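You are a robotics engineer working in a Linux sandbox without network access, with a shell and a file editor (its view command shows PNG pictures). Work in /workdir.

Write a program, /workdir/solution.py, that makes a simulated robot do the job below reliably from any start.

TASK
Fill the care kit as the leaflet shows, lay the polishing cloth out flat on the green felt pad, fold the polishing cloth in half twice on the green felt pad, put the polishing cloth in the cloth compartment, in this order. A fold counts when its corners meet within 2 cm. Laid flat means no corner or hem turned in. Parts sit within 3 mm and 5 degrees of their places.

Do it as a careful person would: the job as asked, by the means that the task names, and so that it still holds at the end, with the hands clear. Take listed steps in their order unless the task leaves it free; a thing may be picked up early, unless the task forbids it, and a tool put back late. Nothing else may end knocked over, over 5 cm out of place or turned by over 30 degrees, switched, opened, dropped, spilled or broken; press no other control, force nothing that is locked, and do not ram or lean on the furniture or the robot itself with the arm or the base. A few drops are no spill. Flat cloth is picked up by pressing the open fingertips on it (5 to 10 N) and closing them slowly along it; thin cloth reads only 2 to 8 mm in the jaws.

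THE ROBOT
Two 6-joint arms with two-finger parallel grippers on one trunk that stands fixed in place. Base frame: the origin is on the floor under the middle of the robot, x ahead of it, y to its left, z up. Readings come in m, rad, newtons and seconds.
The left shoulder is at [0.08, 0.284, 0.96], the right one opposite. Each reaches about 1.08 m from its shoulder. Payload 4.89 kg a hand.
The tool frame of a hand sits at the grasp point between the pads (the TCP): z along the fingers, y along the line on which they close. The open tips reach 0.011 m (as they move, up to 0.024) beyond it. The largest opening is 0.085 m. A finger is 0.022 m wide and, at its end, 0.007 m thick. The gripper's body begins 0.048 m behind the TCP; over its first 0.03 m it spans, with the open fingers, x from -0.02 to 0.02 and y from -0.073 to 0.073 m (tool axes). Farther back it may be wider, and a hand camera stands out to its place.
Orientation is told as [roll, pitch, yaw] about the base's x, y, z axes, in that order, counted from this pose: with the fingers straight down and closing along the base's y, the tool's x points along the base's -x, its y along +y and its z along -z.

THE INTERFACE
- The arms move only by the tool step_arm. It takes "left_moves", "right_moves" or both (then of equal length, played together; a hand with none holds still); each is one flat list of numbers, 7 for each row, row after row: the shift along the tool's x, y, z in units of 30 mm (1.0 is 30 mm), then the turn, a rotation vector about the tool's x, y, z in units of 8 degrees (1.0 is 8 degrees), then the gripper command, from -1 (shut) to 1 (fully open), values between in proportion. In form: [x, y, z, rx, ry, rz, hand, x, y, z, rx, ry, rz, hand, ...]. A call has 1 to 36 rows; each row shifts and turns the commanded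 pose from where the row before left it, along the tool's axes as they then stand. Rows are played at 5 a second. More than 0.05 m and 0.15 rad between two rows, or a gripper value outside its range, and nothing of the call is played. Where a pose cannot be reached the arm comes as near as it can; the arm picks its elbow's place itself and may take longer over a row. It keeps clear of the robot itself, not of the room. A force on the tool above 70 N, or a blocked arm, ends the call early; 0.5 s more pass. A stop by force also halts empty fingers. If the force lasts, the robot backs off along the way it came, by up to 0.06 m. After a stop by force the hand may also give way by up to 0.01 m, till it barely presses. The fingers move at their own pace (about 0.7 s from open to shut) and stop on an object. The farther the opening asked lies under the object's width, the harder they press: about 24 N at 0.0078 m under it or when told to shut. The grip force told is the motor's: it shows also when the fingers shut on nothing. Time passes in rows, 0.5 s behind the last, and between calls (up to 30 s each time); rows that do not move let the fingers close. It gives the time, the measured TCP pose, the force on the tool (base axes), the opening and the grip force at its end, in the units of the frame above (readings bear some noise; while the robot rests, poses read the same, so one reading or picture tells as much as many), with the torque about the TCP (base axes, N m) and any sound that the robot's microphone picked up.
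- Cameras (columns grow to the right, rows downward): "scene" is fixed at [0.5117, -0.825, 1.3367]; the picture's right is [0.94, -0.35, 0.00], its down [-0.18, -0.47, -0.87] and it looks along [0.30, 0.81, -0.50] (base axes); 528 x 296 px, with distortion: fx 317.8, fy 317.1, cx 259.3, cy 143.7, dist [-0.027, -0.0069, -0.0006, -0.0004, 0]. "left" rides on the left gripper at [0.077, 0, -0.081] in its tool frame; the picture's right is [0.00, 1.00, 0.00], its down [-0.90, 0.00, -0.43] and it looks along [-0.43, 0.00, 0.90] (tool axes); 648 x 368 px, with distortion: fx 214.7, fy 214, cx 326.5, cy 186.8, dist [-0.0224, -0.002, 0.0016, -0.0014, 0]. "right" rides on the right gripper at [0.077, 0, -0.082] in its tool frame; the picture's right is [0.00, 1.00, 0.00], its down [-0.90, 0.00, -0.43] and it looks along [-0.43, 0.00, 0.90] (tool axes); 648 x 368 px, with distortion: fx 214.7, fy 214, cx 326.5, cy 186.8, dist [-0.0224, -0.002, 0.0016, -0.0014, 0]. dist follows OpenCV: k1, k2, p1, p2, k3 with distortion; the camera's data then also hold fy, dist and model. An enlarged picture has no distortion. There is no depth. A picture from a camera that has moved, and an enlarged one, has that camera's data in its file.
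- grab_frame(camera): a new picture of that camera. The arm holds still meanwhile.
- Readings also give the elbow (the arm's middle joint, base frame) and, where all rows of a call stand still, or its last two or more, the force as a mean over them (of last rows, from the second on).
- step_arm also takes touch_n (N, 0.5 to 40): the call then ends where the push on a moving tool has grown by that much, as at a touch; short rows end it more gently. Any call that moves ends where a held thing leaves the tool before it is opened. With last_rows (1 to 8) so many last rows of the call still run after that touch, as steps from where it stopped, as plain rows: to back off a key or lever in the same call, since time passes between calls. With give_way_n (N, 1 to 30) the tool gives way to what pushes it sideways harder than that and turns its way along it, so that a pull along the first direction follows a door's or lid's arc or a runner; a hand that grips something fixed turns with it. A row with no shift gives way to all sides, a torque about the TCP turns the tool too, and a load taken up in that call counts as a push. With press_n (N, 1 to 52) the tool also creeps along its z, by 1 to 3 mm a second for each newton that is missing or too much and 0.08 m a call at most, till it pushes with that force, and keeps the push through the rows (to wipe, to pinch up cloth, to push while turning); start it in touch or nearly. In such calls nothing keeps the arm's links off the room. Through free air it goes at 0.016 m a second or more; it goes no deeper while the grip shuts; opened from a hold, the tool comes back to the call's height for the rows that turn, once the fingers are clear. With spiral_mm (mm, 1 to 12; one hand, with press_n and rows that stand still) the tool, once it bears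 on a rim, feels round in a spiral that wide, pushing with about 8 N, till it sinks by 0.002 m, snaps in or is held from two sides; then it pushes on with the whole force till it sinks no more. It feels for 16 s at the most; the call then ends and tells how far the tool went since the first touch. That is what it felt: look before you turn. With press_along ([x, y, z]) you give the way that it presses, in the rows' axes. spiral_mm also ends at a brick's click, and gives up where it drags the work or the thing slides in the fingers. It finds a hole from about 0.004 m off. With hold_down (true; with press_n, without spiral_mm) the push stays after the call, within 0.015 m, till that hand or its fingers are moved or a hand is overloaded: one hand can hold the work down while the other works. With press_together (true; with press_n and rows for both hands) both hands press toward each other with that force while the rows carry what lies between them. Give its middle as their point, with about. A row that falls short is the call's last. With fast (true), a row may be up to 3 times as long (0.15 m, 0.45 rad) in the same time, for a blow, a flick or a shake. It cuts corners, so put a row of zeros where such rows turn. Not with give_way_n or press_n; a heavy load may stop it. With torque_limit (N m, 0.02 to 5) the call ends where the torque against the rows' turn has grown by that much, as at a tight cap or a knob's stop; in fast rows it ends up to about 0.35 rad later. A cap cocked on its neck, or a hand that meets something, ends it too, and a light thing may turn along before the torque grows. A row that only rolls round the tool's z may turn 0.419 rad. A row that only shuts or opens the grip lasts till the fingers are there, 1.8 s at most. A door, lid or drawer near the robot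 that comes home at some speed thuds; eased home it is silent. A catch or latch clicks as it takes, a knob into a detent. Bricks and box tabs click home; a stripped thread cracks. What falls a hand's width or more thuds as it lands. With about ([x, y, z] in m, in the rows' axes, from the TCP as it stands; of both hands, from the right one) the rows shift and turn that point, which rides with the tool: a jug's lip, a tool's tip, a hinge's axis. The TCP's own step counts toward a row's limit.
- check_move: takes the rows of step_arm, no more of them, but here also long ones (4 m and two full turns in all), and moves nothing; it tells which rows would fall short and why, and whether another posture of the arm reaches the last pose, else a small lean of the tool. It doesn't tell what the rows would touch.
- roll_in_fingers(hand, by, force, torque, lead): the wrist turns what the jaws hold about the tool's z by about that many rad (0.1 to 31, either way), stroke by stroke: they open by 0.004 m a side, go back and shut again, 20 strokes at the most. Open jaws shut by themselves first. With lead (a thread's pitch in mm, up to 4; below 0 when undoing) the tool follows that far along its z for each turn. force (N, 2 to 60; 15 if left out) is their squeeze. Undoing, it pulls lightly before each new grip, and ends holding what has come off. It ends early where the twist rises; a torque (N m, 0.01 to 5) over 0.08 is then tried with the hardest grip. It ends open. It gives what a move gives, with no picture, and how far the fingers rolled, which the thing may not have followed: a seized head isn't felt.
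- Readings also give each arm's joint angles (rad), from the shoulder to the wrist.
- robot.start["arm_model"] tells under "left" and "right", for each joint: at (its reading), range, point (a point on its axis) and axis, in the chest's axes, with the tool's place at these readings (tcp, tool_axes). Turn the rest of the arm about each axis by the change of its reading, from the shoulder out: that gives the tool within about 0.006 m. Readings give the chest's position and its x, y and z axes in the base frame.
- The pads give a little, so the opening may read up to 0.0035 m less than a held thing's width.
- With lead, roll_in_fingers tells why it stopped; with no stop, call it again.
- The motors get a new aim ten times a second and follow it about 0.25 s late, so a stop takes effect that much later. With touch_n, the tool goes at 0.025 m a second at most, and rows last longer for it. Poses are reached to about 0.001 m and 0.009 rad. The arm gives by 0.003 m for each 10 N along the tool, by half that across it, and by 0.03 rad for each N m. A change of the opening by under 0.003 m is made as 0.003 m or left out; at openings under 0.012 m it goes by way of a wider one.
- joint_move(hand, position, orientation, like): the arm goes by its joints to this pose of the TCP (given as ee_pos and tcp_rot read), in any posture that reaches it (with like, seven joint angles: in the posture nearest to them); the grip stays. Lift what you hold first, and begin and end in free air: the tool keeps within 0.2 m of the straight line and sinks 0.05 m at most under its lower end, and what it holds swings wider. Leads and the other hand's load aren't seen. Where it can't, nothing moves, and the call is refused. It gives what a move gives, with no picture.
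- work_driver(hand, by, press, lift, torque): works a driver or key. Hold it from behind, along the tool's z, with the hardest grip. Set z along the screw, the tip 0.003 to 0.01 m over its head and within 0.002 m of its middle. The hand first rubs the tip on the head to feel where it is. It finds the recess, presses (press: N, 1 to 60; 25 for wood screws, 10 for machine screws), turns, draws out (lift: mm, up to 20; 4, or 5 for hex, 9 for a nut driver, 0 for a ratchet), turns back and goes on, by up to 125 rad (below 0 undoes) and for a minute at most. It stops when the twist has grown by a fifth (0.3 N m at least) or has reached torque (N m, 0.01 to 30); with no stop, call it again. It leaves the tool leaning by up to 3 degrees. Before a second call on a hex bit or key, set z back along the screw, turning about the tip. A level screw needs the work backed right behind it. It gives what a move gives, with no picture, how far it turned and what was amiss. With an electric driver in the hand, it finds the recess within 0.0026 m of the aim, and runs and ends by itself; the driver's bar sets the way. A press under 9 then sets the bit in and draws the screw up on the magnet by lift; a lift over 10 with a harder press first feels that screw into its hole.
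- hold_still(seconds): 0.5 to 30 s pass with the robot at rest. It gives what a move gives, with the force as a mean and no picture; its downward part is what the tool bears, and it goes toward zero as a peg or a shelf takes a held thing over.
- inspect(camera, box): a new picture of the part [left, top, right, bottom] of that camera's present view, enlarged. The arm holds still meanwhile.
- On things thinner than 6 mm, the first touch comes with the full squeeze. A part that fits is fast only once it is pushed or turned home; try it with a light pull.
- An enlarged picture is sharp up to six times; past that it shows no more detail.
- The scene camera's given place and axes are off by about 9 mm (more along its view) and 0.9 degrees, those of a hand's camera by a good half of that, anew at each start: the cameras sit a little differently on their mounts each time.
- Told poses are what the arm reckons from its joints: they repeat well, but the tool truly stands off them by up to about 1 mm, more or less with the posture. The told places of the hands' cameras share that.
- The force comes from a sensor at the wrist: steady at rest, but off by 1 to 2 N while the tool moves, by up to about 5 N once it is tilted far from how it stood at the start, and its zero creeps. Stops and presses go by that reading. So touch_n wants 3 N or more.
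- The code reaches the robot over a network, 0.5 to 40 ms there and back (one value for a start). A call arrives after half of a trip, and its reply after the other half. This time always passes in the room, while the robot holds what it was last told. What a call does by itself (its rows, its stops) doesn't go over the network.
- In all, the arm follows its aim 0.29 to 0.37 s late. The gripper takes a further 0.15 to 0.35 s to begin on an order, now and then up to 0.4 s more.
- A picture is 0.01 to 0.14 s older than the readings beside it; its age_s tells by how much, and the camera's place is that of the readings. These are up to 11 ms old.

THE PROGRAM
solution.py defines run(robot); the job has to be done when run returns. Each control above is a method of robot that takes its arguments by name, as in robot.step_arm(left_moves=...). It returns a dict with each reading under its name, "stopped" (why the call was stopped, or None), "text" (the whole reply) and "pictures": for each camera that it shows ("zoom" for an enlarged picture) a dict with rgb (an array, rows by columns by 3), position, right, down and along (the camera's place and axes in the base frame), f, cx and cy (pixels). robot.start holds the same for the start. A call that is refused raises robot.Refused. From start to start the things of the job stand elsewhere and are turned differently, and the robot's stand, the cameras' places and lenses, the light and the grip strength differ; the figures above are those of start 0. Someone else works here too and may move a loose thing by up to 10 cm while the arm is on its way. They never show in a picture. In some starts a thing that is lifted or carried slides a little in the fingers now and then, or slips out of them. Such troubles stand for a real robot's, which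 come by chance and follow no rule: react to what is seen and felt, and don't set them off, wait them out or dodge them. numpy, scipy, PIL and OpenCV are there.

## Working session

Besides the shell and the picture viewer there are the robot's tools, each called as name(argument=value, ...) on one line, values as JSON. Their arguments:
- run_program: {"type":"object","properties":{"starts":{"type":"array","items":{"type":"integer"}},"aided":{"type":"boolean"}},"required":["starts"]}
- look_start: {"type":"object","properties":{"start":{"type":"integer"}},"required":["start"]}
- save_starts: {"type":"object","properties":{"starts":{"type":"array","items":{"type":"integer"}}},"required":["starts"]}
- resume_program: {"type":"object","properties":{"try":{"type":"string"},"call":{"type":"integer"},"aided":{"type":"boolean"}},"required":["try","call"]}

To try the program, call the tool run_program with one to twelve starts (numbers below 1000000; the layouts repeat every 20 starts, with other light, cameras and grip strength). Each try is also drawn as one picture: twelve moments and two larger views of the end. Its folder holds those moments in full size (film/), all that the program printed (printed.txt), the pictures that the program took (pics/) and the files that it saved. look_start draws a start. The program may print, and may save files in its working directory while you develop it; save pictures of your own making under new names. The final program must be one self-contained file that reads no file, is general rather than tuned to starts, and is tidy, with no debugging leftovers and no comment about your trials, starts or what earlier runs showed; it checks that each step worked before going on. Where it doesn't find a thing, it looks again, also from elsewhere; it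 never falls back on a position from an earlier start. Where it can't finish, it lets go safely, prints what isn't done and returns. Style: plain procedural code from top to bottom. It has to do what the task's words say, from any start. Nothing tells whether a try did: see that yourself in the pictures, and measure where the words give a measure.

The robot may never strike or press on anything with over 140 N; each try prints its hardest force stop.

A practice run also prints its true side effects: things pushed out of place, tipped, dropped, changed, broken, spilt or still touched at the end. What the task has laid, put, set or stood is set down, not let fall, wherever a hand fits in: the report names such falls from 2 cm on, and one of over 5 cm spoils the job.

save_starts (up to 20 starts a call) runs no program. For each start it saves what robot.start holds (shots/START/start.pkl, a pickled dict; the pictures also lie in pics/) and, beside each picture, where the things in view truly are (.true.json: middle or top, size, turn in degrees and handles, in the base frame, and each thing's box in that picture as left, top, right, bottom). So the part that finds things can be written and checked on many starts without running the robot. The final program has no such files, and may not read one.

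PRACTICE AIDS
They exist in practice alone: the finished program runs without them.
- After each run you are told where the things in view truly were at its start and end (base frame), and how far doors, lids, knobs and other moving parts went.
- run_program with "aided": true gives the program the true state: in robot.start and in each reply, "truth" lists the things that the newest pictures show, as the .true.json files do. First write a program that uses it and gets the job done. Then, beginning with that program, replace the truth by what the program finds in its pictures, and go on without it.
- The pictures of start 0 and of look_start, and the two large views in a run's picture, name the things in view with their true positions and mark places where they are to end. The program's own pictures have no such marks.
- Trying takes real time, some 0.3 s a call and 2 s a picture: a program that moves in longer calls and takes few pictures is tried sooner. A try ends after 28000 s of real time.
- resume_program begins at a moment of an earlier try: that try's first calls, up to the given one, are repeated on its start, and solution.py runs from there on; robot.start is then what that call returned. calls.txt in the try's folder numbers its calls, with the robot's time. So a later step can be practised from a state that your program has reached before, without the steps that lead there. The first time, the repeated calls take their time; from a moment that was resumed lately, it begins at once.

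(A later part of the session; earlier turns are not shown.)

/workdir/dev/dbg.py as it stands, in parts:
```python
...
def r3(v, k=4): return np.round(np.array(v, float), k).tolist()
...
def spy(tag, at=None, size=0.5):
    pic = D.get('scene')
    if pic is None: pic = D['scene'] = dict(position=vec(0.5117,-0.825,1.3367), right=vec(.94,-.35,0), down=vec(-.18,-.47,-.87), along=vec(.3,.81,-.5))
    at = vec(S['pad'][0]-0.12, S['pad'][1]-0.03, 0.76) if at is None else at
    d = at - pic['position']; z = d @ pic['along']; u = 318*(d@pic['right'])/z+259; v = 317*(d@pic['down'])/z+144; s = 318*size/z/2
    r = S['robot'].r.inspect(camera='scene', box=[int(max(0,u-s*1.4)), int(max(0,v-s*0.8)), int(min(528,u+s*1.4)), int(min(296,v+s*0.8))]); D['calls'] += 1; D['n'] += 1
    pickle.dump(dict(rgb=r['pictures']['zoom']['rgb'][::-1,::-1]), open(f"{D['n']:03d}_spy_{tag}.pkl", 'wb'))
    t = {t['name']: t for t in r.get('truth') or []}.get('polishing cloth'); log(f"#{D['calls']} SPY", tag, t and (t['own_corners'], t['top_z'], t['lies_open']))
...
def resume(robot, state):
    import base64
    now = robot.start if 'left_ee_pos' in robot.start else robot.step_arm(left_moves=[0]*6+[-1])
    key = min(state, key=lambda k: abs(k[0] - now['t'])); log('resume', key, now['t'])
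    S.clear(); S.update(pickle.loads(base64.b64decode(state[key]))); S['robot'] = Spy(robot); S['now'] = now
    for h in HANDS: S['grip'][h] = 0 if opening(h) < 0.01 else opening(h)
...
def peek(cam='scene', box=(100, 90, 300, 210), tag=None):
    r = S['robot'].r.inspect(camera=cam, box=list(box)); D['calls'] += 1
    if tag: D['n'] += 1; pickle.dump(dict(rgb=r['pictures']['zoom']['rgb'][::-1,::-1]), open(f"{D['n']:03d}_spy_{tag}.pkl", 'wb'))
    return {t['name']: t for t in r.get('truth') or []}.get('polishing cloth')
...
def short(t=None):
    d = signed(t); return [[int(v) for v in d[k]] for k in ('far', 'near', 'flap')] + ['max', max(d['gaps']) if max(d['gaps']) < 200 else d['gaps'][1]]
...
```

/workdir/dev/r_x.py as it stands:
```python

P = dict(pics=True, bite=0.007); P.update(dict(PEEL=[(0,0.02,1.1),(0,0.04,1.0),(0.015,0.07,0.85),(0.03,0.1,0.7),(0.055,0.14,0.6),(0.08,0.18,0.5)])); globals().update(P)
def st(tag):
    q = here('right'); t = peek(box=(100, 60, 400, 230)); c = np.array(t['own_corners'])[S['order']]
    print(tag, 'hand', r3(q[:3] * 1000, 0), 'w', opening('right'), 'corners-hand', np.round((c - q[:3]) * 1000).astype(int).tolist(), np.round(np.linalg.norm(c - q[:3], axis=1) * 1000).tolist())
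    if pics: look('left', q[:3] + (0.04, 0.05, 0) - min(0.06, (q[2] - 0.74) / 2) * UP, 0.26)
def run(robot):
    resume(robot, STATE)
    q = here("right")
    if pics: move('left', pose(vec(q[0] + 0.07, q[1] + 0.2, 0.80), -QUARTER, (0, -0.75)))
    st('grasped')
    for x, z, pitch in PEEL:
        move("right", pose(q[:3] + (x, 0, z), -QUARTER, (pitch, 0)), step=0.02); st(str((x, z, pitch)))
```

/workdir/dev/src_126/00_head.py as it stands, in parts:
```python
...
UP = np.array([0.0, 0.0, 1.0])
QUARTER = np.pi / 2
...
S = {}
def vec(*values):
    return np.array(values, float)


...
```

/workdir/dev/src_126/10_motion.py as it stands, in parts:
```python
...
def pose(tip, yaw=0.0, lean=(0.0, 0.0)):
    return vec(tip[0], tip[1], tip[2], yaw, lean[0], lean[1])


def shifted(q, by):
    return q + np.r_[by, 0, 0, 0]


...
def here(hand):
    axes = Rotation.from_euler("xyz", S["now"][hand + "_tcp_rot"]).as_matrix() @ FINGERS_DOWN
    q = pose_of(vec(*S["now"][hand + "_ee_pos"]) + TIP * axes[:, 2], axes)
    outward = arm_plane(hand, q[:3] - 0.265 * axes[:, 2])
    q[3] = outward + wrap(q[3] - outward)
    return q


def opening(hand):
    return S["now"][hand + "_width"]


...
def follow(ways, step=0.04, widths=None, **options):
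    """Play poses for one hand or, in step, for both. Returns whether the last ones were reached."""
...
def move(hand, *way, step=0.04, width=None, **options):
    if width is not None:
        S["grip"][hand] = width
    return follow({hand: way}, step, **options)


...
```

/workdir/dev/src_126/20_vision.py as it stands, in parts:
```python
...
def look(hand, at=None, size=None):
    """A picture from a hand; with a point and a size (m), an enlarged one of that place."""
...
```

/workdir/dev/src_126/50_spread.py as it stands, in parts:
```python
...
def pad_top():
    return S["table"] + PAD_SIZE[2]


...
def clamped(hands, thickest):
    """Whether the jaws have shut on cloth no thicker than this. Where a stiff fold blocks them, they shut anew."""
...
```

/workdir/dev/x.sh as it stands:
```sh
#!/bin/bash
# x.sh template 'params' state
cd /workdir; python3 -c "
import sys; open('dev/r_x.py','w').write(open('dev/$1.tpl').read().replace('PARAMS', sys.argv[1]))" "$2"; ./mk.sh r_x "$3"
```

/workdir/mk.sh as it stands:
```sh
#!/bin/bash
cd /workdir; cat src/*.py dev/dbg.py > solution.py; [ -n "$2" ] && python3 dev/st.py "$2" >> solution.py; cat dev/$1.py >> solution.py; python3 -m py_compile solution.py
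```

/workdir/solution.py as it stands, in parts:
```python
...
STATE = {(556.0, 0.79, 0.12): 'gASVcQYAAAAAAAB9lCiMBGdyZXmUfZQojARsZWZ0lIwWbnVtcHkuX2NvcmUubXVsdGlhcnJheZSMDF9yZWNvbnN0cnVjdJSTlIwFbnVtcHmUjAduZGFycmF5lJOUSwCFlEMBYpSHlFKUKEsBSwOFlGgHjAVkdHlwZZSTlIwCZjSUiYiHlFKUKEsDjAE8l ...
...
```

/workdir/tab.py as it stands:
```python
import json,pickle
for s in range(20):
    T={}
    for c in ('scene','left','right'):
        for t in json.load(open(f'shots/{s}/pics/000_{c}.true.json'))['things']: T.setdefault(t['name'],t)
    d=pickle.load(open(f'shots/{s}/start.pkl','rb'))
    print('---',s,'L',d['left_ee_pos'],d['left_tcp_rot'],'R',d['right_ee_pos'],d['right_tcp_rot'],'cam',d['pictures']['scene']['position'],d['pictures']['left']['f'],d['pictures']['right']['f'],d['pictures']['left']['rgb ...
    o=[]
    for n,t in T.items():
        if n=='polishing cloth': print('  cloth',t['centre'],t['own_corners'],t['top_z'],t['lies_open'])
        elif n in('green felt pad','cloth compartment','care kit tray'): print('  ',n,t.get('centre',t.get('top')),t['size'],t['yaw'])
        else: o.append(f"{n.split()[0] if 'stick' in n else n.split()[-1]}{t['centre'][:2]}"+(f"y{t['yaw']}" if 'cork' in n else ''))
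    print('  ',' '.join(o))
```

View /workdir/v/a.png

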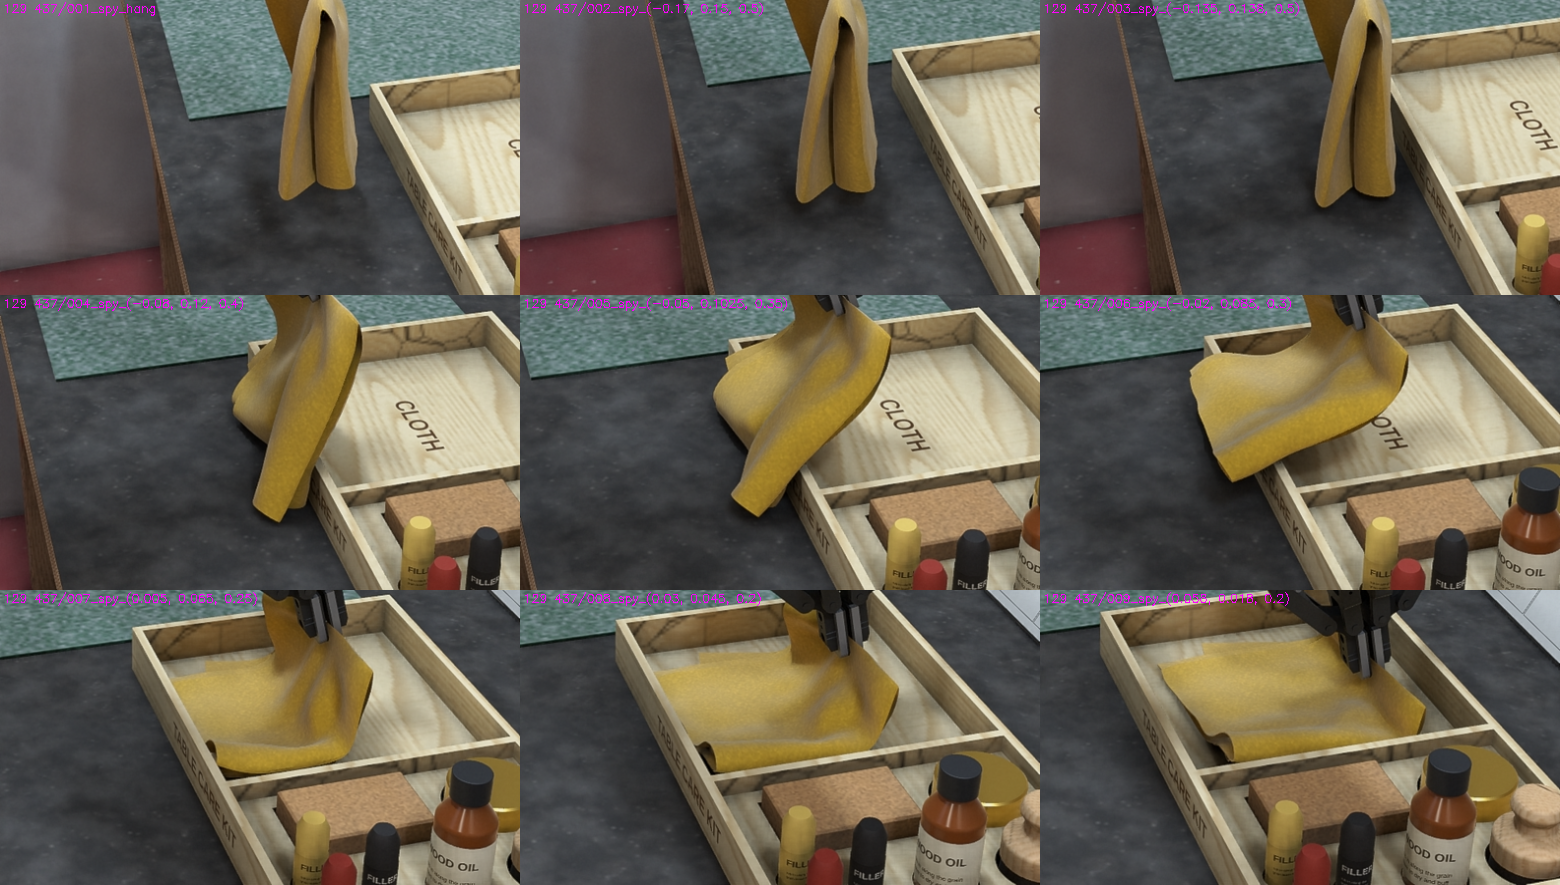

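```bash
cd /workdir && cat dev/mp.py; ls runs/130_start437; python3 dev/mp.py 3 520 '130_start437/0*'; grep -n '#39[0-9] \|#40[0-9] ' runs/127_start437/log.txt | cut -c1-220
```

```text
import cv2,numpy as np,sys,glob,pickle
# usage: mp.py cols width glob...   (pkl pictures, turned upright)
cols=int(sys.argv[1]); W=int(sys.argv[2]); ims=[]
for g in sys.argv[3:]:
    for f in sorted(glob.glob('runs/'+g+'.pkl')):
        im=np.ascontiguousarray(pickle.load(open(f,'rb'))['rgb'][::-1,::-1,::-1]); h,w=im.shape[:2]
        im=cv2.resize(im,(W,int(W*368/648)),interpolation=cv2.INTER_AREA); cv2.putText(im,f[5:-4].replace('_start',' '),(3,12),0,0.4,(255,0,255)); ims.append(im)
while len(ims)%cols: ims.append(ims[0]*0)
cv2.imwrite('v/a.png',np.vstack([np.hstack(ims[i:i+cols]) for i in range(0,len(ims),cols)]))
001_st.pkl
002_st.pkl
003_st.pkl
004_st.pkl
005_st.pkl
006_st.pkl
007_st.pkl
calls.txt
film
film.png
log.txt
pics
printed.txt
solution.py
521:#390 PIC 082_look_down left
526:#391 t=668.9 stow_cloth/park l q=[0.592, 0.4761, 0.9876, -0.002, 0.0, 0.0] F=[-0.1, -0.6, -0.2] w=0.0  
527:#392 t=671.2 view_tray/look_down r q=[0.8754, -0.1988, 0.928, -0.002, -0.003, 0.002] F=[-0.6, -0.4, -0.2] w=0.0  
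528:#393 PIC 083_look_down right
530:#394 t=674.1 slide_to_edge/draw_to_edge r q=[0.7195, 0.1072, 0.7695, -0.039, 0.005, -0.0002] F=[-0.3, -0.4, 0.2] w=0.04  
531:#395 t=677.2 slide_to_edge/draw_to_edge r q=[0.7321, 0.1075, 0.7464, -0.038, -0.0019, 0.0021] F=[-1.6, -0.2, 4.1] w=0.04  
532:#396 t=678.2 slide_to_edge/draw_to_edge r q=[0.732, 0.1076, 0.7463, -0.038, -0.0019, 0.0021] F=[-1.8, -0.4, 5.1] w=0.04  
533:#397 PIC 084__ironed right
534:#398 t=683.5 slide_to_edge/draw_to_edge r q=[0.5998, 0.1073, 0.7436, -0.003, 0.005, -0.004] F=[1.3, -0.5, 2.6] w=0.04  
535:#399 t=685.0 slide_to_edge/draw_to_edge r q=[0.5853, 0.1077, 0.7429, 0.005, 0.0, -0.002] F=[0.9, -0.6, 5.1] w=0.04  
536:#400 t=686.2 slide_to_edge/draw_to_edge r q=[0.5839, 0.108, 0.7789, 0.005, -0.004, -0.0] F=[0.1, -0.4, -0.6] w=0.04  
537:#401 t=687.3 take_packet/overhang_at r q=[0.6569, 0.1075, 0.8086, -0.004, -0.007, 0.0] F=[-0.5, -0.6, -0.2] w=0.04  
538:#402 PIC 085_overhang_at right
541:#404 t=692.6 take_packet/grasp_crease r q=[0.5976, 0.1087, 0.7392, -1.5764, 1.206, -0.0004] F=[-3.8, 0.3, -2.0] w=0.0481  
542:#405 t=695.5 grasp_crease/work_jaws r q=[0.5885, 0.1079, 0.7424, -1.5696, 1.206, -0.0012] F=[-2.5, 0.6, 2.2] w=0.0037  
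544:#406 t=701.8 stow_cloth/lay_in_compartment r q=[0.6948, -0.1965, 0.9229, -1.58, 0.496, -0.0046] F=[-1.8, 1.1, -1.3] w=0.003  
545:#407 t=704.6 stow_cloth/lay_in_compartment r q=[0.784, -0.1987, 0.8639, -1.5804, 0.398, -0.0069] F=[-1.8, -0.2, -1.1] w=0.003  
546:#408 t=707.9 stow_cloth/lay_in_compartment r q=[0.9234, -0.1998, 0.7629, -1.583, 0.201, -0.0025] F=[-0.9, 0.4, -0.2] w=0.003  
547:#409 t=710.7 stow_cloth/lay_in_compartment r q=[0.9308, -0.1999, 0.8618, -1.583, 0.203, -0.0025] F=[-0.8, 0.1, -0.4] w=0.0218  
```

View /workdir/v/a.png

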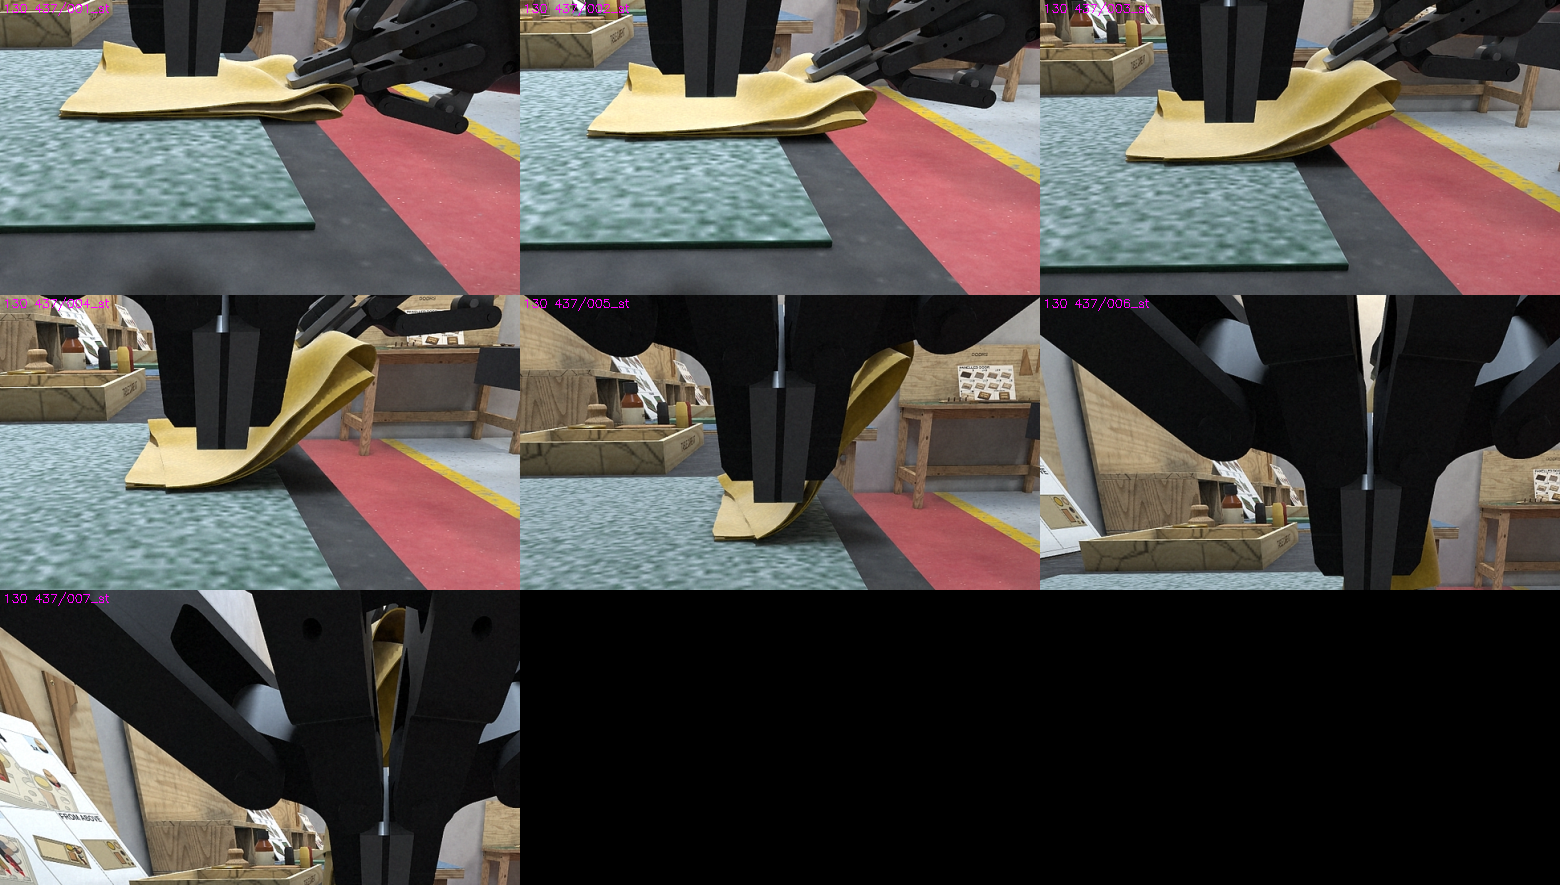

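```bash
cd /workdir; cat dev/r_f1.py; cat dev/tab.py; python3 dev/tab.py 126 127
```

```text
fill_kit = lambda: keep('kit')
_follow = follow
def follow(ways, step=0.04, widths=None, **o):
    ok = _follow(ways, step, widths, **o); w = who()
    if len(ways) == 2 and (w.endswith('fold_once') or w.endswith('fold_once/carry') or 'carry' in ''.join(f.name for f in traceback.extract_stack()) or (w.endswith('pinch_middles') or w.endswith('pinch')) and widths is None):
        t = peek(box=(120, 60, 330, 200), tag='f1')
        if t:
            c = np.array(t['own_corners'])[S['order']]; L, R = here('left')[:3], here('right')[:3]
            d = lambda a, b: int(round(np.linalg.norm(a - b) * 1000))
            log('   ! f1', 'z', int((L[2] - pad_top()) * 1000), 'L', d(c[0], L), d(c[3], L), r3((c[0] - c[3]) * 1000, 0), 'R', d(c[1], R), d(c[2], R), r3((c[1] - c[2]) * 1000, 0), [opening(h) for h in HANDS])
        if here('left')[2] - pad_top() < 0.03 and not D.get('f1pics'):
            D['f1pics'] = 1; look('left'); look('right')
    return ok

def _held(name, grasp):
    t = seen(name)
    if t:
        e = (vec(*t['centre']) - held_place(name, grasp)[:3] - height_of(name) / 2 * UP) * 1000
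        log('   held', name, r3(e, 1), t.get('yaw'))
        if np.abs(e).max() > 3: log('   ! held', name, r3(e, 1))
_seat = seat_part
def seat_part(name, grasp, probes):
    _held(name, grasp); D['probes'] = 0; ok = _seat(name, grasp, probes)
    D.setdefault('pr', []).append(D['probes'])
    if not ok: log('   ! seat failed', name)
    return ok
hook('lower_onto', lambda o, *a: D.update(probes=D.get('probes', 0) + 1))
hook('sight_tray', lambda o, *a: S['packed'] and log('   ! sight_tray', r3(o)))
def _kit(o):
    keep('kit'); T = D['truth']; tr = T['care kit tray']; place = vec(*tr['centre'][:2], 0.74, np.radians(tr['yaw'] + 90))
    e = {n: np.linalg.norm(vec(*T[n]['centre']) - placed(place, vec(*POCKETS[n], TRAY_FLOOR + height_of(n) / 2))) for n in PARTS}
    log('   = kit', round(S['now']['t']), 'probes', ''.join(map(str, D.get('pr', []))), 'worst', round(max(e.values()) * 1000))

hook('draw_onto_pad', lambda o, *a: D.update(draws=D.get('draws', 0) + 1))
hook('stroke', lambda o, *a: D.update(strokes=D.get('strokes', 0) + 1))
def _flat(o):
    if seen('polishing cloth'): order()
    keep('flat'); log('   = flat', o is not None, 'draws', D.get('draws'), 'strokes', D.get('strokes'), cl() and (cl()[1:], gaps(seen('polishing cloth'))))
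hook('smoothed_corners', _flat)
hook('pinch', lambda o, p: log('   = pinch', o, [opening(h) for h in p]))
hook('grasp_hem', lambda o, *a: log('   = hem', o, [opening(h) for h in HANDS]))
hook('grasp_crease', lambda o, *a: log('   = crease', o, opening('right')))
def _neat(o, points, along, length, width):
    sides = (np.ptp(points @ along), np.ptp(points @ leftward(along))); tag = 'strip' if length > 0.2 else 'packet'
    keep(tag); log('   =', tag, o, r3(sides, 3), round(area(points) / np.prod(sides), 3), seen('polishing cloth') and (seen('polishing cloth')['top_z'], short()))
hook('is_neat', _neat)
hook('overhang_at', lambda o, *a: log('   = slid', round(o, 3), S['robot'].r.start.get('truth') and short(peek(box=(60, 70, 330, 230)))))
hook('lies_in_compartment', lambda o: log('   = end', o, seen('polishing cloth') and short()))
def _ironed(o, hand, *way, **k):
    if k.get('press_n') and len(way) == 2: look('right', here('right')[:3], 0.16)
hook('move', _ironed)
def report():
    for l in open('log.txt'):
        l = l.rstrip()
        if l.startswith(('   !', 'hook', '   = kit', '   = strip', '   = packet', '   = slid', '   = end')) or l.startswith('   =') and 'False' in l: print(l.strip()[:150].replace('np.float64', ''))
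        elif 'stopped in' in l and 'as was asked' not in l or 'left the tool' in l or ('TOUCH' in l or 'as was asked' in l) and ('pick_part' in l or 'drag' in l): print('!', l[:45], l[l.find(' w='):][:70])
    print(round(S['now']['t']), round(time.time() - D['t0']))
_run = run
def run(robot):
    try: _run(Spy(robot))
    finally: report()
import sys,glob,re
for g in sys.argv[1:]:
  for d in sorted(glob.glob(f'runs/{g}_start*')):
    try: L=open(d+'/log.txt').read().split('\n')
    except Exception: continue
    def last(t,k=-1):
        x=[l for l in L if l.startswith('   = '+t)]; return x[k] if x else None
    v=lambda l:[int(x) for x in re.findall(r'-?\d+',l[l.find('[['):])] if l and '[[' in l else None
    e=v(last('end'))
    if not e: continue
    s,p,sl=v(last('strip')),v(last('packet')),v(last('slid')); f=lambda a:a and '%3d %3d |%3d %3d |%3d %3d'%(a[0],a[1],a[3],a[4],a[6],a[7])
    cr=last('crease').split(); tp=lambda t:re.search(r'\((0\.\d+)',last(t)).group(1)[2:]
    print(d[5:].replace('_start',':'),'pin',last('pinch').split('[')[1][4:6],'strip',tp('strip'),'%3d %3d'%(s[1],s[4]),'pk',tp('packet'),'slid',f(sl),'bite %2d'%round(float(cr[-2].replace('True','0.007'))*1000),cr[-1][4:],'end',f(e),'=',e[-1])
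126:419 pin 22 strip 752   4  -2 pk 756 slid  -2   4 |  6  -5 | -1   2 bite  7 43 end  -2   5 |-10  -9 |  6   5 = 16
126:422 pin 2, strip 757  10   3 pk 758 slid  -3   7 |  5   0 | -4   2 bite  7 28 end  -1   8 | -7  -4 |  8   4 = 15
126:423 pin 2, strip 758   5   9 pk 755 slid  -1   4 |  7   0 | -1   0 bite  7 28 end  -1   7 | -8  -2 |  8   2 = 14
126:424 pin 19 strip 758   5   9 pk 756 slid   1   4 |  5   0 | -1   1 bite  7 31 end  -2   5 | -7  -1 |  6   2 = 11
126:425 pin 2, strip 757   9   3 pk 757 slid  -1   6 |  4   3 | -4   4 bite  7 28 end  -2   5 | -8  -1 |  8   2 = 13
126:426 pin 2, strip 757   3   4 pk 756 slid   1   3 |  3  -1 | -3   5 bite  7 32 end  -3   3 | -9  -6 |  7   4 = 14
126:427 pin 21 strip 755   7   1 pk 755 slid  -1   6 |  4  -1 | -2   2 bite  7 28 end  -2   3 | -9  -5 |  8   3 = 14
126:428 pin 2, strip 755   1  -2 pk 756 slid  -1   1 |  7  -5 |  1  -2 bite  7 28 end  -4   2 |-10  -8 |  7   4 = 16
126:429 pin 2, strip 756   6   3 pk 755 slid   0   5 |  5   0 | -2   4 bite  7 32 end  -5   3 | -7  -5 |  7   4 = 14
126:430 pin 21 strip 754   5   0 pk 755 slid  -1   6 |  3  -2 | -2   1 bite  7 32 end  -2   5 |-11  -8 |  8   4 = 17
127:431 pin 19 strip 756   6   2 pk 755 slid   1   3 |  4  -1 | -2   0 bite 22 36 end  -5   3 | -9  -5 |  5  -1 = 12
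127:432 pin 22 strip 756   9   1 pk 761 slid  -2   7 |  8  -1 | -2   4 bite  7 32 end  -3   5 | -9  -3 |  6   3 = 12
127:433 pin 21 strip 758   2  38 pk 769 slid  21   1 |  3  26 |  3 -16 bite  7 32 end -21  -2 |-10  21 |  2 -12 = 27
127:434 pin 2, strip 758   4   8 pk 756 slid  -2   3 |  4   1 | -2  -2 bite  7 29 end  -2   3 | -7   0 |  6   0 = 11
127:435 pin 22 strip 757   5   4 pk 755 slid   0   4 |  6  -2 | -4   3 bite  7 29 end  -2   4 |-11  -6 |  6   2 = 14
127:436 pin 2, strip 756   9   1 pk 756 slid  -1   7 |  5  -2 | -4   4 bite  7 26 end  -3   3 |-13  -3 |  6   2 = 14
127:437 pin 19 strip 757  12   5 pk 762 slid   0  10 |  9  -3 | -6   6 bite  7 37 end   0  10 |-37 -24 | 22  15 = 52
127:438 pin 19 strip 752   3  -4 pk 756 slid   1   2 |  7  -5 | -2   2 bite  7 37 end  -3   4 |-13 -12 | 11   8 = 23
127:439 pin 21 strip 755   2   3 pk 756 slid  -1   2 |  4  -1 | -4   2 bite  7 27 end  -1   3 | -6  -1 |  4  -3 = 10
127:440 pin 19 strip 769  11   2 pk 762 slid  -5  14 |  7  -2 | -4   2 bite  7 43 end   2  14 | -8  -4 |  9   5 = 21
127:441 pin 2, strip 756   8  -1 pk 764 slid  -3   9 | 10 -11 |  0   4 bite  7 32 end  -5   0 |-10  -5 |  4   0 = 12
127:442 pin 21 strip 754   3  -2 pk 756 slid  -3   2 |  3  -3 | -3   2 bite  7 44 end  -1   2 | -7  -6 |  7   4 = 15
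```

```bash
cd /workdir && cat > dev/x26.tpl <<'EOF'

P = dict(pics=True); P.update(PARAMS); globals().update(P)
def st(tag):
    q = here('right'); t = peek(box=(100, 60, 400, 230)); c = np.array(t['own_corners'])[S['order']]
    print(tag, 'hand', r3(q * 1000, 0), 'w', opening('right'), 'F', S['now']['right_wrist_force'], np.round(c * 1000).astype(int).tolist(), short(t), t['top_z'], S['now']['stopped'])
    if pics: look('left', vec(S['edge'] + 0.01, Y + 0.06, 0.75), 0.1)
def run(robot):
    global CREASE_PITCH, Y
    resume(robot, STATE)
    q = here("right"); Y = q[1]
    if pics: move('left', pose(vec(q[0] + 0.08, q[1] + 0.2, 0.80), -QUARTER, (0, -0.75)))
    st('grasped')
    ahead = q[0] - S['edge']
    def jaws(gap, ahead, height):
        lower = vec(S["edge"] + ahead, Y, S["table"] + height)
        return pose(lower + gap / 2 * vec(np.cos(CREASE_PITCH), 0, np.sin(CREASE_PITCH)), -QUARTER, (CREASE_PITCH, 0))
    def work_jaws(stages, ahead):
        follow({"right": [jaws(gap, ahead, height) for gap, height in stages]}, 0.02, [gap for gap, _ in stages])
    closing = [(0.048, -0.022), (0.04, -0.014), (0.032, -0.007), (0.024, -0.002), (0.016, 0), (0.008, 0.001)]
    for p in PITCHES:
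        work_jaws(closing[::-1], ahead); st('open')
        CREASE_PITCH = p
        move('right', jaws(0.048, ahead, -0.022)); print(S['now']['text'][:0], 'elbow', S['now']['right_elbow'])
        work_jaws(closing[1:] + [(0, 0.003)] * 3, ahead); clamped(['right'], 0.007); st(f'shut {p}')
EOF
dev/x.sh x26 'dict(PITCHES=[1.57,1.75,1.2])' '127_start438/packet.state:305 127_start437/packet.state:405'
```

```text
[(556.0, 0.79, 0.12), (695.5, 0.79, 0.12)]
```

resume_program(try="127_start437", call=405, aided=true)

```text
start 437: the program ran to its end; ended at 716 s after 24 calls; force stops 0; side effects: polishing cloth is still touched; picture: runs/131_start437/film.png
truly, at the start (base frame, m): cork block middle [0.655, -0.197, 0.755], turned -14.0 degrees; wax tin middle [0.714, -0.103, 0.756], turned -92.0 degrees; wax brush middle [0.707, -0.319, 0.77], turned -62.0 degrees; oil bottle middle [0.804, -0.503, 0.786], turned -67.0 degrees; yellow wax stick middle [0.721, -0.475, 0.771], turned 27.0 degrees; red wax stick middle [0.723, -0.231, 0.771], turned 25.0 degrees; black wax stick middle [0.733, -0.437, 0.771], turned 5.0 degrees; polishing cloth middle [0.811, 0.411, 0.756], its own corners [[0.724, 0.419, 0.741], [0.728, 0.344, 0.75], [0.901, 0.428, 0.741], [0.826, 0.523, 0.741]], 31% lying open; green felt pad top [0.795, 0.115, 0.743], turned -90.0 degrees; cloth compartment top [0.862, -0.2, 0.746], turned -90.0 degrees
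truly, at the end (base frame, m): cork block middle [0.833, -0.337, 0.761], turned -90.0 degrees; wax tin middle [0.92, -0.34, 0.761], turned 97.0 degrees; wax brush middle [0.922, -0.405, 0.776], turned -62.0 degrees; oil bottle middle [0.866, -0.403, 0.792], turned -57.0 degrees; yellow wax stick middle [0.786, -0.382, 0.777], turned 1.0 degrees; red wax stick middle [0.785, -0.419, 0.777], turned 24.0 degrees; black wax stick middle [0.818, -0.401, 0.777], turned -12.0 degrees; polishing cloth middle [0.644, 0.105, 0.745], its own corners [[0.721, 0.173, 0.745], [0.721, 0.163, 0.744], [0.686, 0.189, 0.746], [0.72, 0.171, 0.747]], 28% lying open; green felt pad top [0.795, 0.115, 0.743], turned -90.0 degrees; cloth compartment top [0.864, -0.199, 0.746], turned -91.0 degrees
grasped hand [588.0, 108.0, 743.0, -1570.0, 1206.0, -1.0] w 0.0037 F [-3.0, 0.4, 2.6] [[723, 172, 745], [722, 171, 747], [702, 180, 748], [723, 162, 744]] [[0, 10, 1], [20, -9, -1], [-11, 8, 3], 'max', 28] 0.764 None
open hand [596.0, 107.0, 737.0, -1573.0, 1192.0, -3.0] w 0.0481 F [-3.6, 0.6, -2.0] [[723, 172, 745], [723, 171, 747], [701, 180, 748], [723, 162, 744]] [[0, 10, 1], [22, -9, -1], [-11, 8, 3], 'max', 29] 0.764 None
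 elbow [0.3251, -0.0901, 1.0031]
shut 1.57 hand [588.0, 108.0, 742.0, -1574.0, 1571.0, -5.0] w 0.0033 F [-4.7, -0.2, -1.3] [[721, 173, 745], [721, 171, 747], [686, 189, 746], [721, 163, 744]] [[0, 10, 1], [35, -18, 1], [-18, 12, 2], 'max', 44] 0.767 None
open hand [588.0, 108.0, 740.0, -1571.0, 1571.0, -0.0] w 0.0485 F [-4.5, -0.1, -1.9] [[721, 173, 745], [721, 171, 747], [687, 189, 746], [721, 163, 744]] [[0, 10, 1], [34, -18, 1], [-17, 12, 2], 'max', 43] 0.766 None
 elbow [0.3261, -0.089, 0.947]
shut 1.75 hand [588.0, 108.0, 741.0, -1571.0, 1749.0, -0.0] w 0.0063 F [-6.4, -0.2, -1.0] [[721, 173, 745], [721, 171, 747], [687, 190, 746], [721, 163, 744]] [[0, 10, 1], [34, -19, 1], [-17, 12, 2], 'max', 43] 0.765 None
open hand [585.0, 109.0, 740.0, -1567.0, 1754.0, 1.0] w 0.0488 F [-4.6, -0.4, -1.9] [[721, 173, 745], [721, 171, 747], [687, 190, 746], [721, 163, 744]] [[0, 10, 1], [34, -19, 1], [-17, 12, 2], 'max', 43] 0.766 None
 elbow [0.3179, -0.119, 1.1131]
shut 1.2 hand [589.0, 108.0, 743.0, -1566.0, 1199.0, -0.0] w 0.0037 F [-2.8, 0.2, 0.1] [[721, 173, 745], [720, 171, 747], [686, 189, 746], [721, 163, 744]] [[0, 10, 1], [34, -18, 1], [-18, 12, 2], 'max', 44] 0.774 None
```

```bash
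cd /workdir; python3 dev/mp.py 3 520 '131_start437/0*'; cut -c1-260 runs/131_start437/log.txt | grep -v PIC | tail -22
```

```text
resume (695.5, 0.79, 0.12) 695.5
#1 t=699.6  l q=[0.6686, 0.3077, 0.7996, -1.5772, -0.0032, -0.752] F=[-0.6, 3.4, 1.2] w=0.0  
#4 t=701.5 work_jaws r q=[0.5965, 0.1074, 0.737, -1.573, 1.192, -0.0026] F=[-3.6, 0.6, -2.0] w=0.0481  
#7 t=702.9  r q=[0.5884, 0.1088, 0.7401, -1.563, 1.567, 0.0091] F=[-4.5, -0.1, -1.8] w=0.0481  
#8 t=705.1 work_jaws r q=[0.5885, 0.1075, 0.742, -1.574, 1.571, -0.005] F=[-4.7, -0.2, -1.3] w=0.0033  
#11 t=707.0 work_jaws r q=[0.5881, 0.1078, 0.7401, -1.571, 1.571, -0.0003] F=[-4.5, -0.1, -1.9] w=0.0485  
#14 t=708.1  r q=[0.5851, 0.1075, 0.7406, -1.5746, 1.749, -0.0013] F=[-4.7, 0.3, -2.1] w=0.0485  
#15 t=710.4 work_jaws r q=[0.5876, 0.1081, 0.7415, -1.571, 1.749, -0.0004] F=[-6.4, -0.2, -1.0] w=0.0063  
#18 t=712.3 work_jaws r q=[0.5845, 0.1086, 0.7396, -1.5674, 1.754, 0.0006] F=[-4.6, -0.4, -1.9] w=0.0488  
#21 t=713.8  r q=[0.597, 0.1073, 0.739, -1.5704, 1.204, 0.0031] F=[-3.7, 0.6, -2.5] w=0.0488  
#22 t=716.1 work_jaws r q=[0.5889, 0.1082, 0.7426, -1.5656, 1.199, -0.0002] F=[-2.8, 0.2, 0.1] w=0.0037  
```

View /workdir/v/a.png

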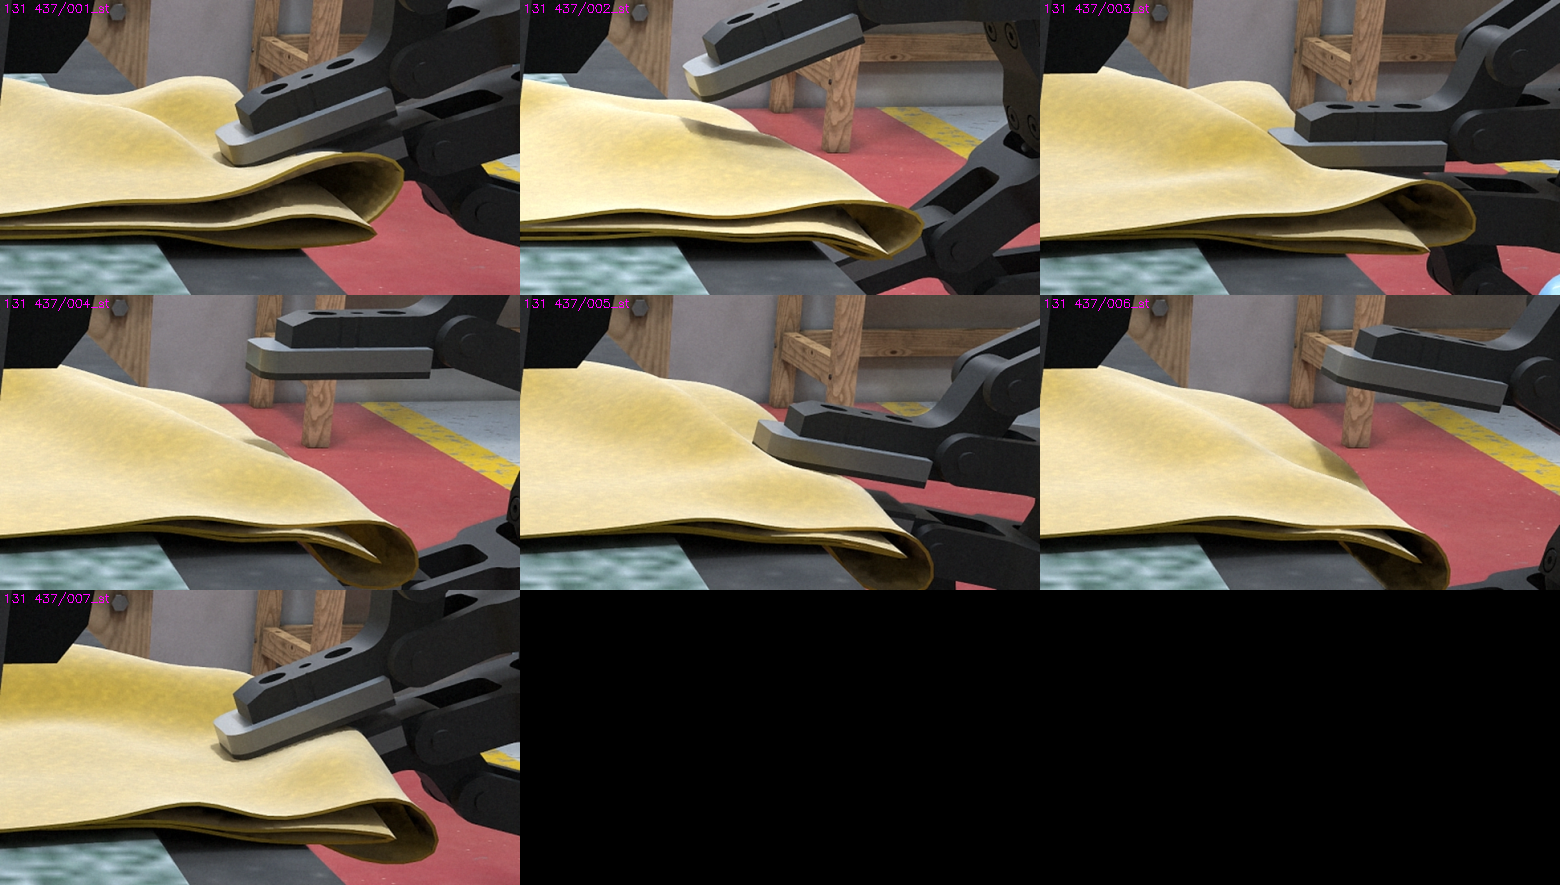

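```bash
cd /workdir && python3 - <<'EOF'
s=open('dev/x26.tpl').read()
s=s.replace("""    if pics: move('left', pose(vec(q[0] + 0.08, q[1] + 0.2, 0.80), -QUARTER, (0, -0.75)))
""","")
s=s.replace("    if pics: look('left', vec(S['edge'] + 0.01, Y + 0.06, 0.75), 0.1)","    if pics: spy(tag, vec(S['edge'] + 0.02, Y, 0.78), 0.2)")
s=s.replace("""        work_jaws(closing[1:] + [(0, 0.003)] * 3, ahead); clamped(['right'], 0.007); st(f'shut {p}')
""","""        spot = pose(vec(S["edge"] + 0.06, Y + 0.01, pad_top() + 0.004), -QUARTER)
        print(move("left", shifted(spot, vec(0.02, 0.05, 0.1)), shifted(spot, 0.015 * UP), width=0), S['now']['stopped'])
        move("left", spot, step=0.004)
        move("left", here('left'), here('left'), press_n=5); print('left', r3(here('left')), S['now']['left_wrist_force']); st('pinned')
        work_jaws(closing[1:] + [(0, 0.003)] * 3, ahead); clamped(['right'], 0.007); st(f'shut {p}')
        move("left", shifted(spot, 0.03 * UP), shifted(spot, vec(0.02, 0.05, 0.1))); st('lifted')
""")
open('dev/x27.tpl','w').write(s)
EOF
dev/x.sh x27 'dict(PITCHES=[1.57,1.2])' '127_start438/packet.state:305 127_start437/packet.state:405'
```

```text
[(556.0, 0.79, 0.12), (695.5, 0.79, 0.12)]
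```

resume_program(try="127_start437", call=405, aided=true)

```text
start 437: the program ran to its end; ended at 729 s after 38 calls; force stops 0; side effects: polishing cloth is still touched; picture: runs/132_start437/film.png
truly, at the start (base frame, m): cork block middle [0.655, -0.197, 0.755], turned -14.0 degrees; wax tin middle [0.714, -0.103, 0.756], turned -92.0 degrees; wax brush middle [0.707, -0.319, 0.77], turned -62.0 degrees; oil bottle middle [0.804, -0.503, 0.786], turned -67.0 degrees; yellow wax stick middle [0.721, -0.475, 0.771], turned 27.0 degrees; red wax stick middle [0.723, -0.231, 0.771], turned 25.0 degrees; black wax stick middle [0.733, -0.437, 0.771], turned 5.0 degrees; polishing cloth middle [0.811, 0.411, 0.756], its own corners [[0.724, 0.419, 0.741], [0.728, 0.344, 0.75], [0.901, 0.428, 0.741], [0.826, 0.523, 0.741]], 31% lying open; green felt pad top [0.795, 0.115, 0.743], turned -90.0 degrees; cloth compartment top [0.862, -0.2, 0.746], turned -90.0 degrees
truly, at the end (base frame, m): cork block middle [0.833, -0.337, 0.761], turned -90.0 degrees; wax tin middle [0.92, -0.34, 0.761], turned 97.0 degrees; wax brush middle [0.922, -0.405, 0.776], turned -62.0 degrees; oil bottle middle [0.866, -0.403, 0.792], turned -57.0 degrees; yellow wax stick middle [0.786, -0.382, 0.777], turned 1.0 degrees; red wax stick middle [0.785, -0.419, 0.777], turned 24.0 degrees; black wax stick middle [0.818, -0.401, 0.777], turned -12.0 degrees; polishing cloth middle [0.646, 0.104, 0.745], its own corners [[0.722, 0.172, 0.745], [0.722, 0.162, 0.744], [0.693, 0.184, 0.747], [0.722, 0.171, 0.747]], 27% lying open; green felt pad top [0.795, 0.115, 0.743], turned -90.0 degrees; cloth compartment top [0.864, -0.199, 0.746], turned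 -91.0 degrees
grasped hand [588.0, 108.0, 743.0, -1570.0, 1206.0, -1.0] w 0.0037 F [-2.5, 0.6, 2.2] [[723, 172, 745], [722, 171, 747], [702, 180, 748], [723, 162, 744]] [[0, 10, 1], [20, -9, -1], [-11, 8, 3], 'max', 28] 0.764 None
open hand [596.0, 108.0, 737.0, -1573.0, 1192.0, -3.0] w 0.0481 F [-3.8, 0.3, -1.8] [[723, 172, 745], [723, 171, 747], [701, 180, 748], [723, 162, 744]] [[0, 10, 1], [22, -9, -1], [-11, 8, 3], 'max', 29] 0.764 None
 elbow [0.325, -0.0901, 1.004]
True None
left [0.652, 0.118, 0.7452, -1.578, 0.003, -0.002] [-1.8, 0.0, 6.6]
pinned hand [588.0, 108.0, 741.0, -1564.0, 1569.0, 8.0] w 0.0481 F [-4.1, -0.1, -2.2] [[723, 172, 745], [723, 171, 747], [701, 180, 747], [723, 162, 744]] [[0, 10, 1], [22, -9, 0], [-11, 8, 2], 'max', 29] 0.764 None
shut 1.57 hand [589.0, 108.0, 742.0, -1568.0, 1574.0, -2.0] w 0.0033 F [-4.4, -0.4, 0.8] [[723, 172, 745], [723, 171, 747], [700, 180, 748], [723, 162, 744]] [[0, 10, 1], [23, -9, -1], [-12, 8, 3], 'max', 29] 0.764 None
lifted hand [589.0, 108.0, 742.0, -1568.0, 1574.0, -2.0] w 0.0033 F [-4.6, -0.5, 0.7] [[723, 172, 745], [722, 171, 747], [694, 183, 747], [723, 162, 744]] [[0, 10, 1], [28, -12, 0], [-15, 10, 2], 'max', 36] 0.765 None
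open hand [588.0, 108.0, 740.0, -1578.0, 1569.0, -3.0] w 0.0488 F [-4.3, 0.4, -2.0] [[722, 172, 745], [722, 171, 747], [693, 184, 747], [723, 162, 744]] [[-1, 10, 1], [29, -13, 0], [-15, 10, 2], 'max', 37] 0.765 None
 elbow [0.3179, -0.1189, 1.1138]
True None
left [0.6525, 0.1175, 0.7453, -1.569, 0.0, 0.0] [-1.3, -0.1, 5.8]
pinned hand [598.0, 108.0, 739.0, -1572.0, 1196.0, -1.0] w 0.0488 F [-3.6, 0.3, -2.1] [[722, 172, 745], [722, 171, 747], [693, 184, 747], [723, 162, 744]] [[-1, 10, 1], [29, -13, 0], [-15, 10, 2], 'max', 37] 0.765 None
shut 1.2 hand [589.0, 107.0, 743.0, -1572.0, 1206.0, 1.0] w 0.003 F [-1.6, 0.1, 1.5] [[722, 172, 745], [722, 171, 747], [693, 184, 747], [723, 162, 744]] [[-1, 10, 1], [29, -13, 0], [-15, 10, 2], 'max', 37] 0.767 None
lifted hand [589.0, 108.0, 743.0, -1572.0, 1206.0, 1.0] w 0.003 F [-2.4, 0.0, 1.5] [[722, 172, 745], [722, 171, 747], [693, 184, 747], [722, 162, 744]] [[0, 10, 1], [29, -13, 0], [-14, 10, 2], 'max', 37] 0.768 None
```

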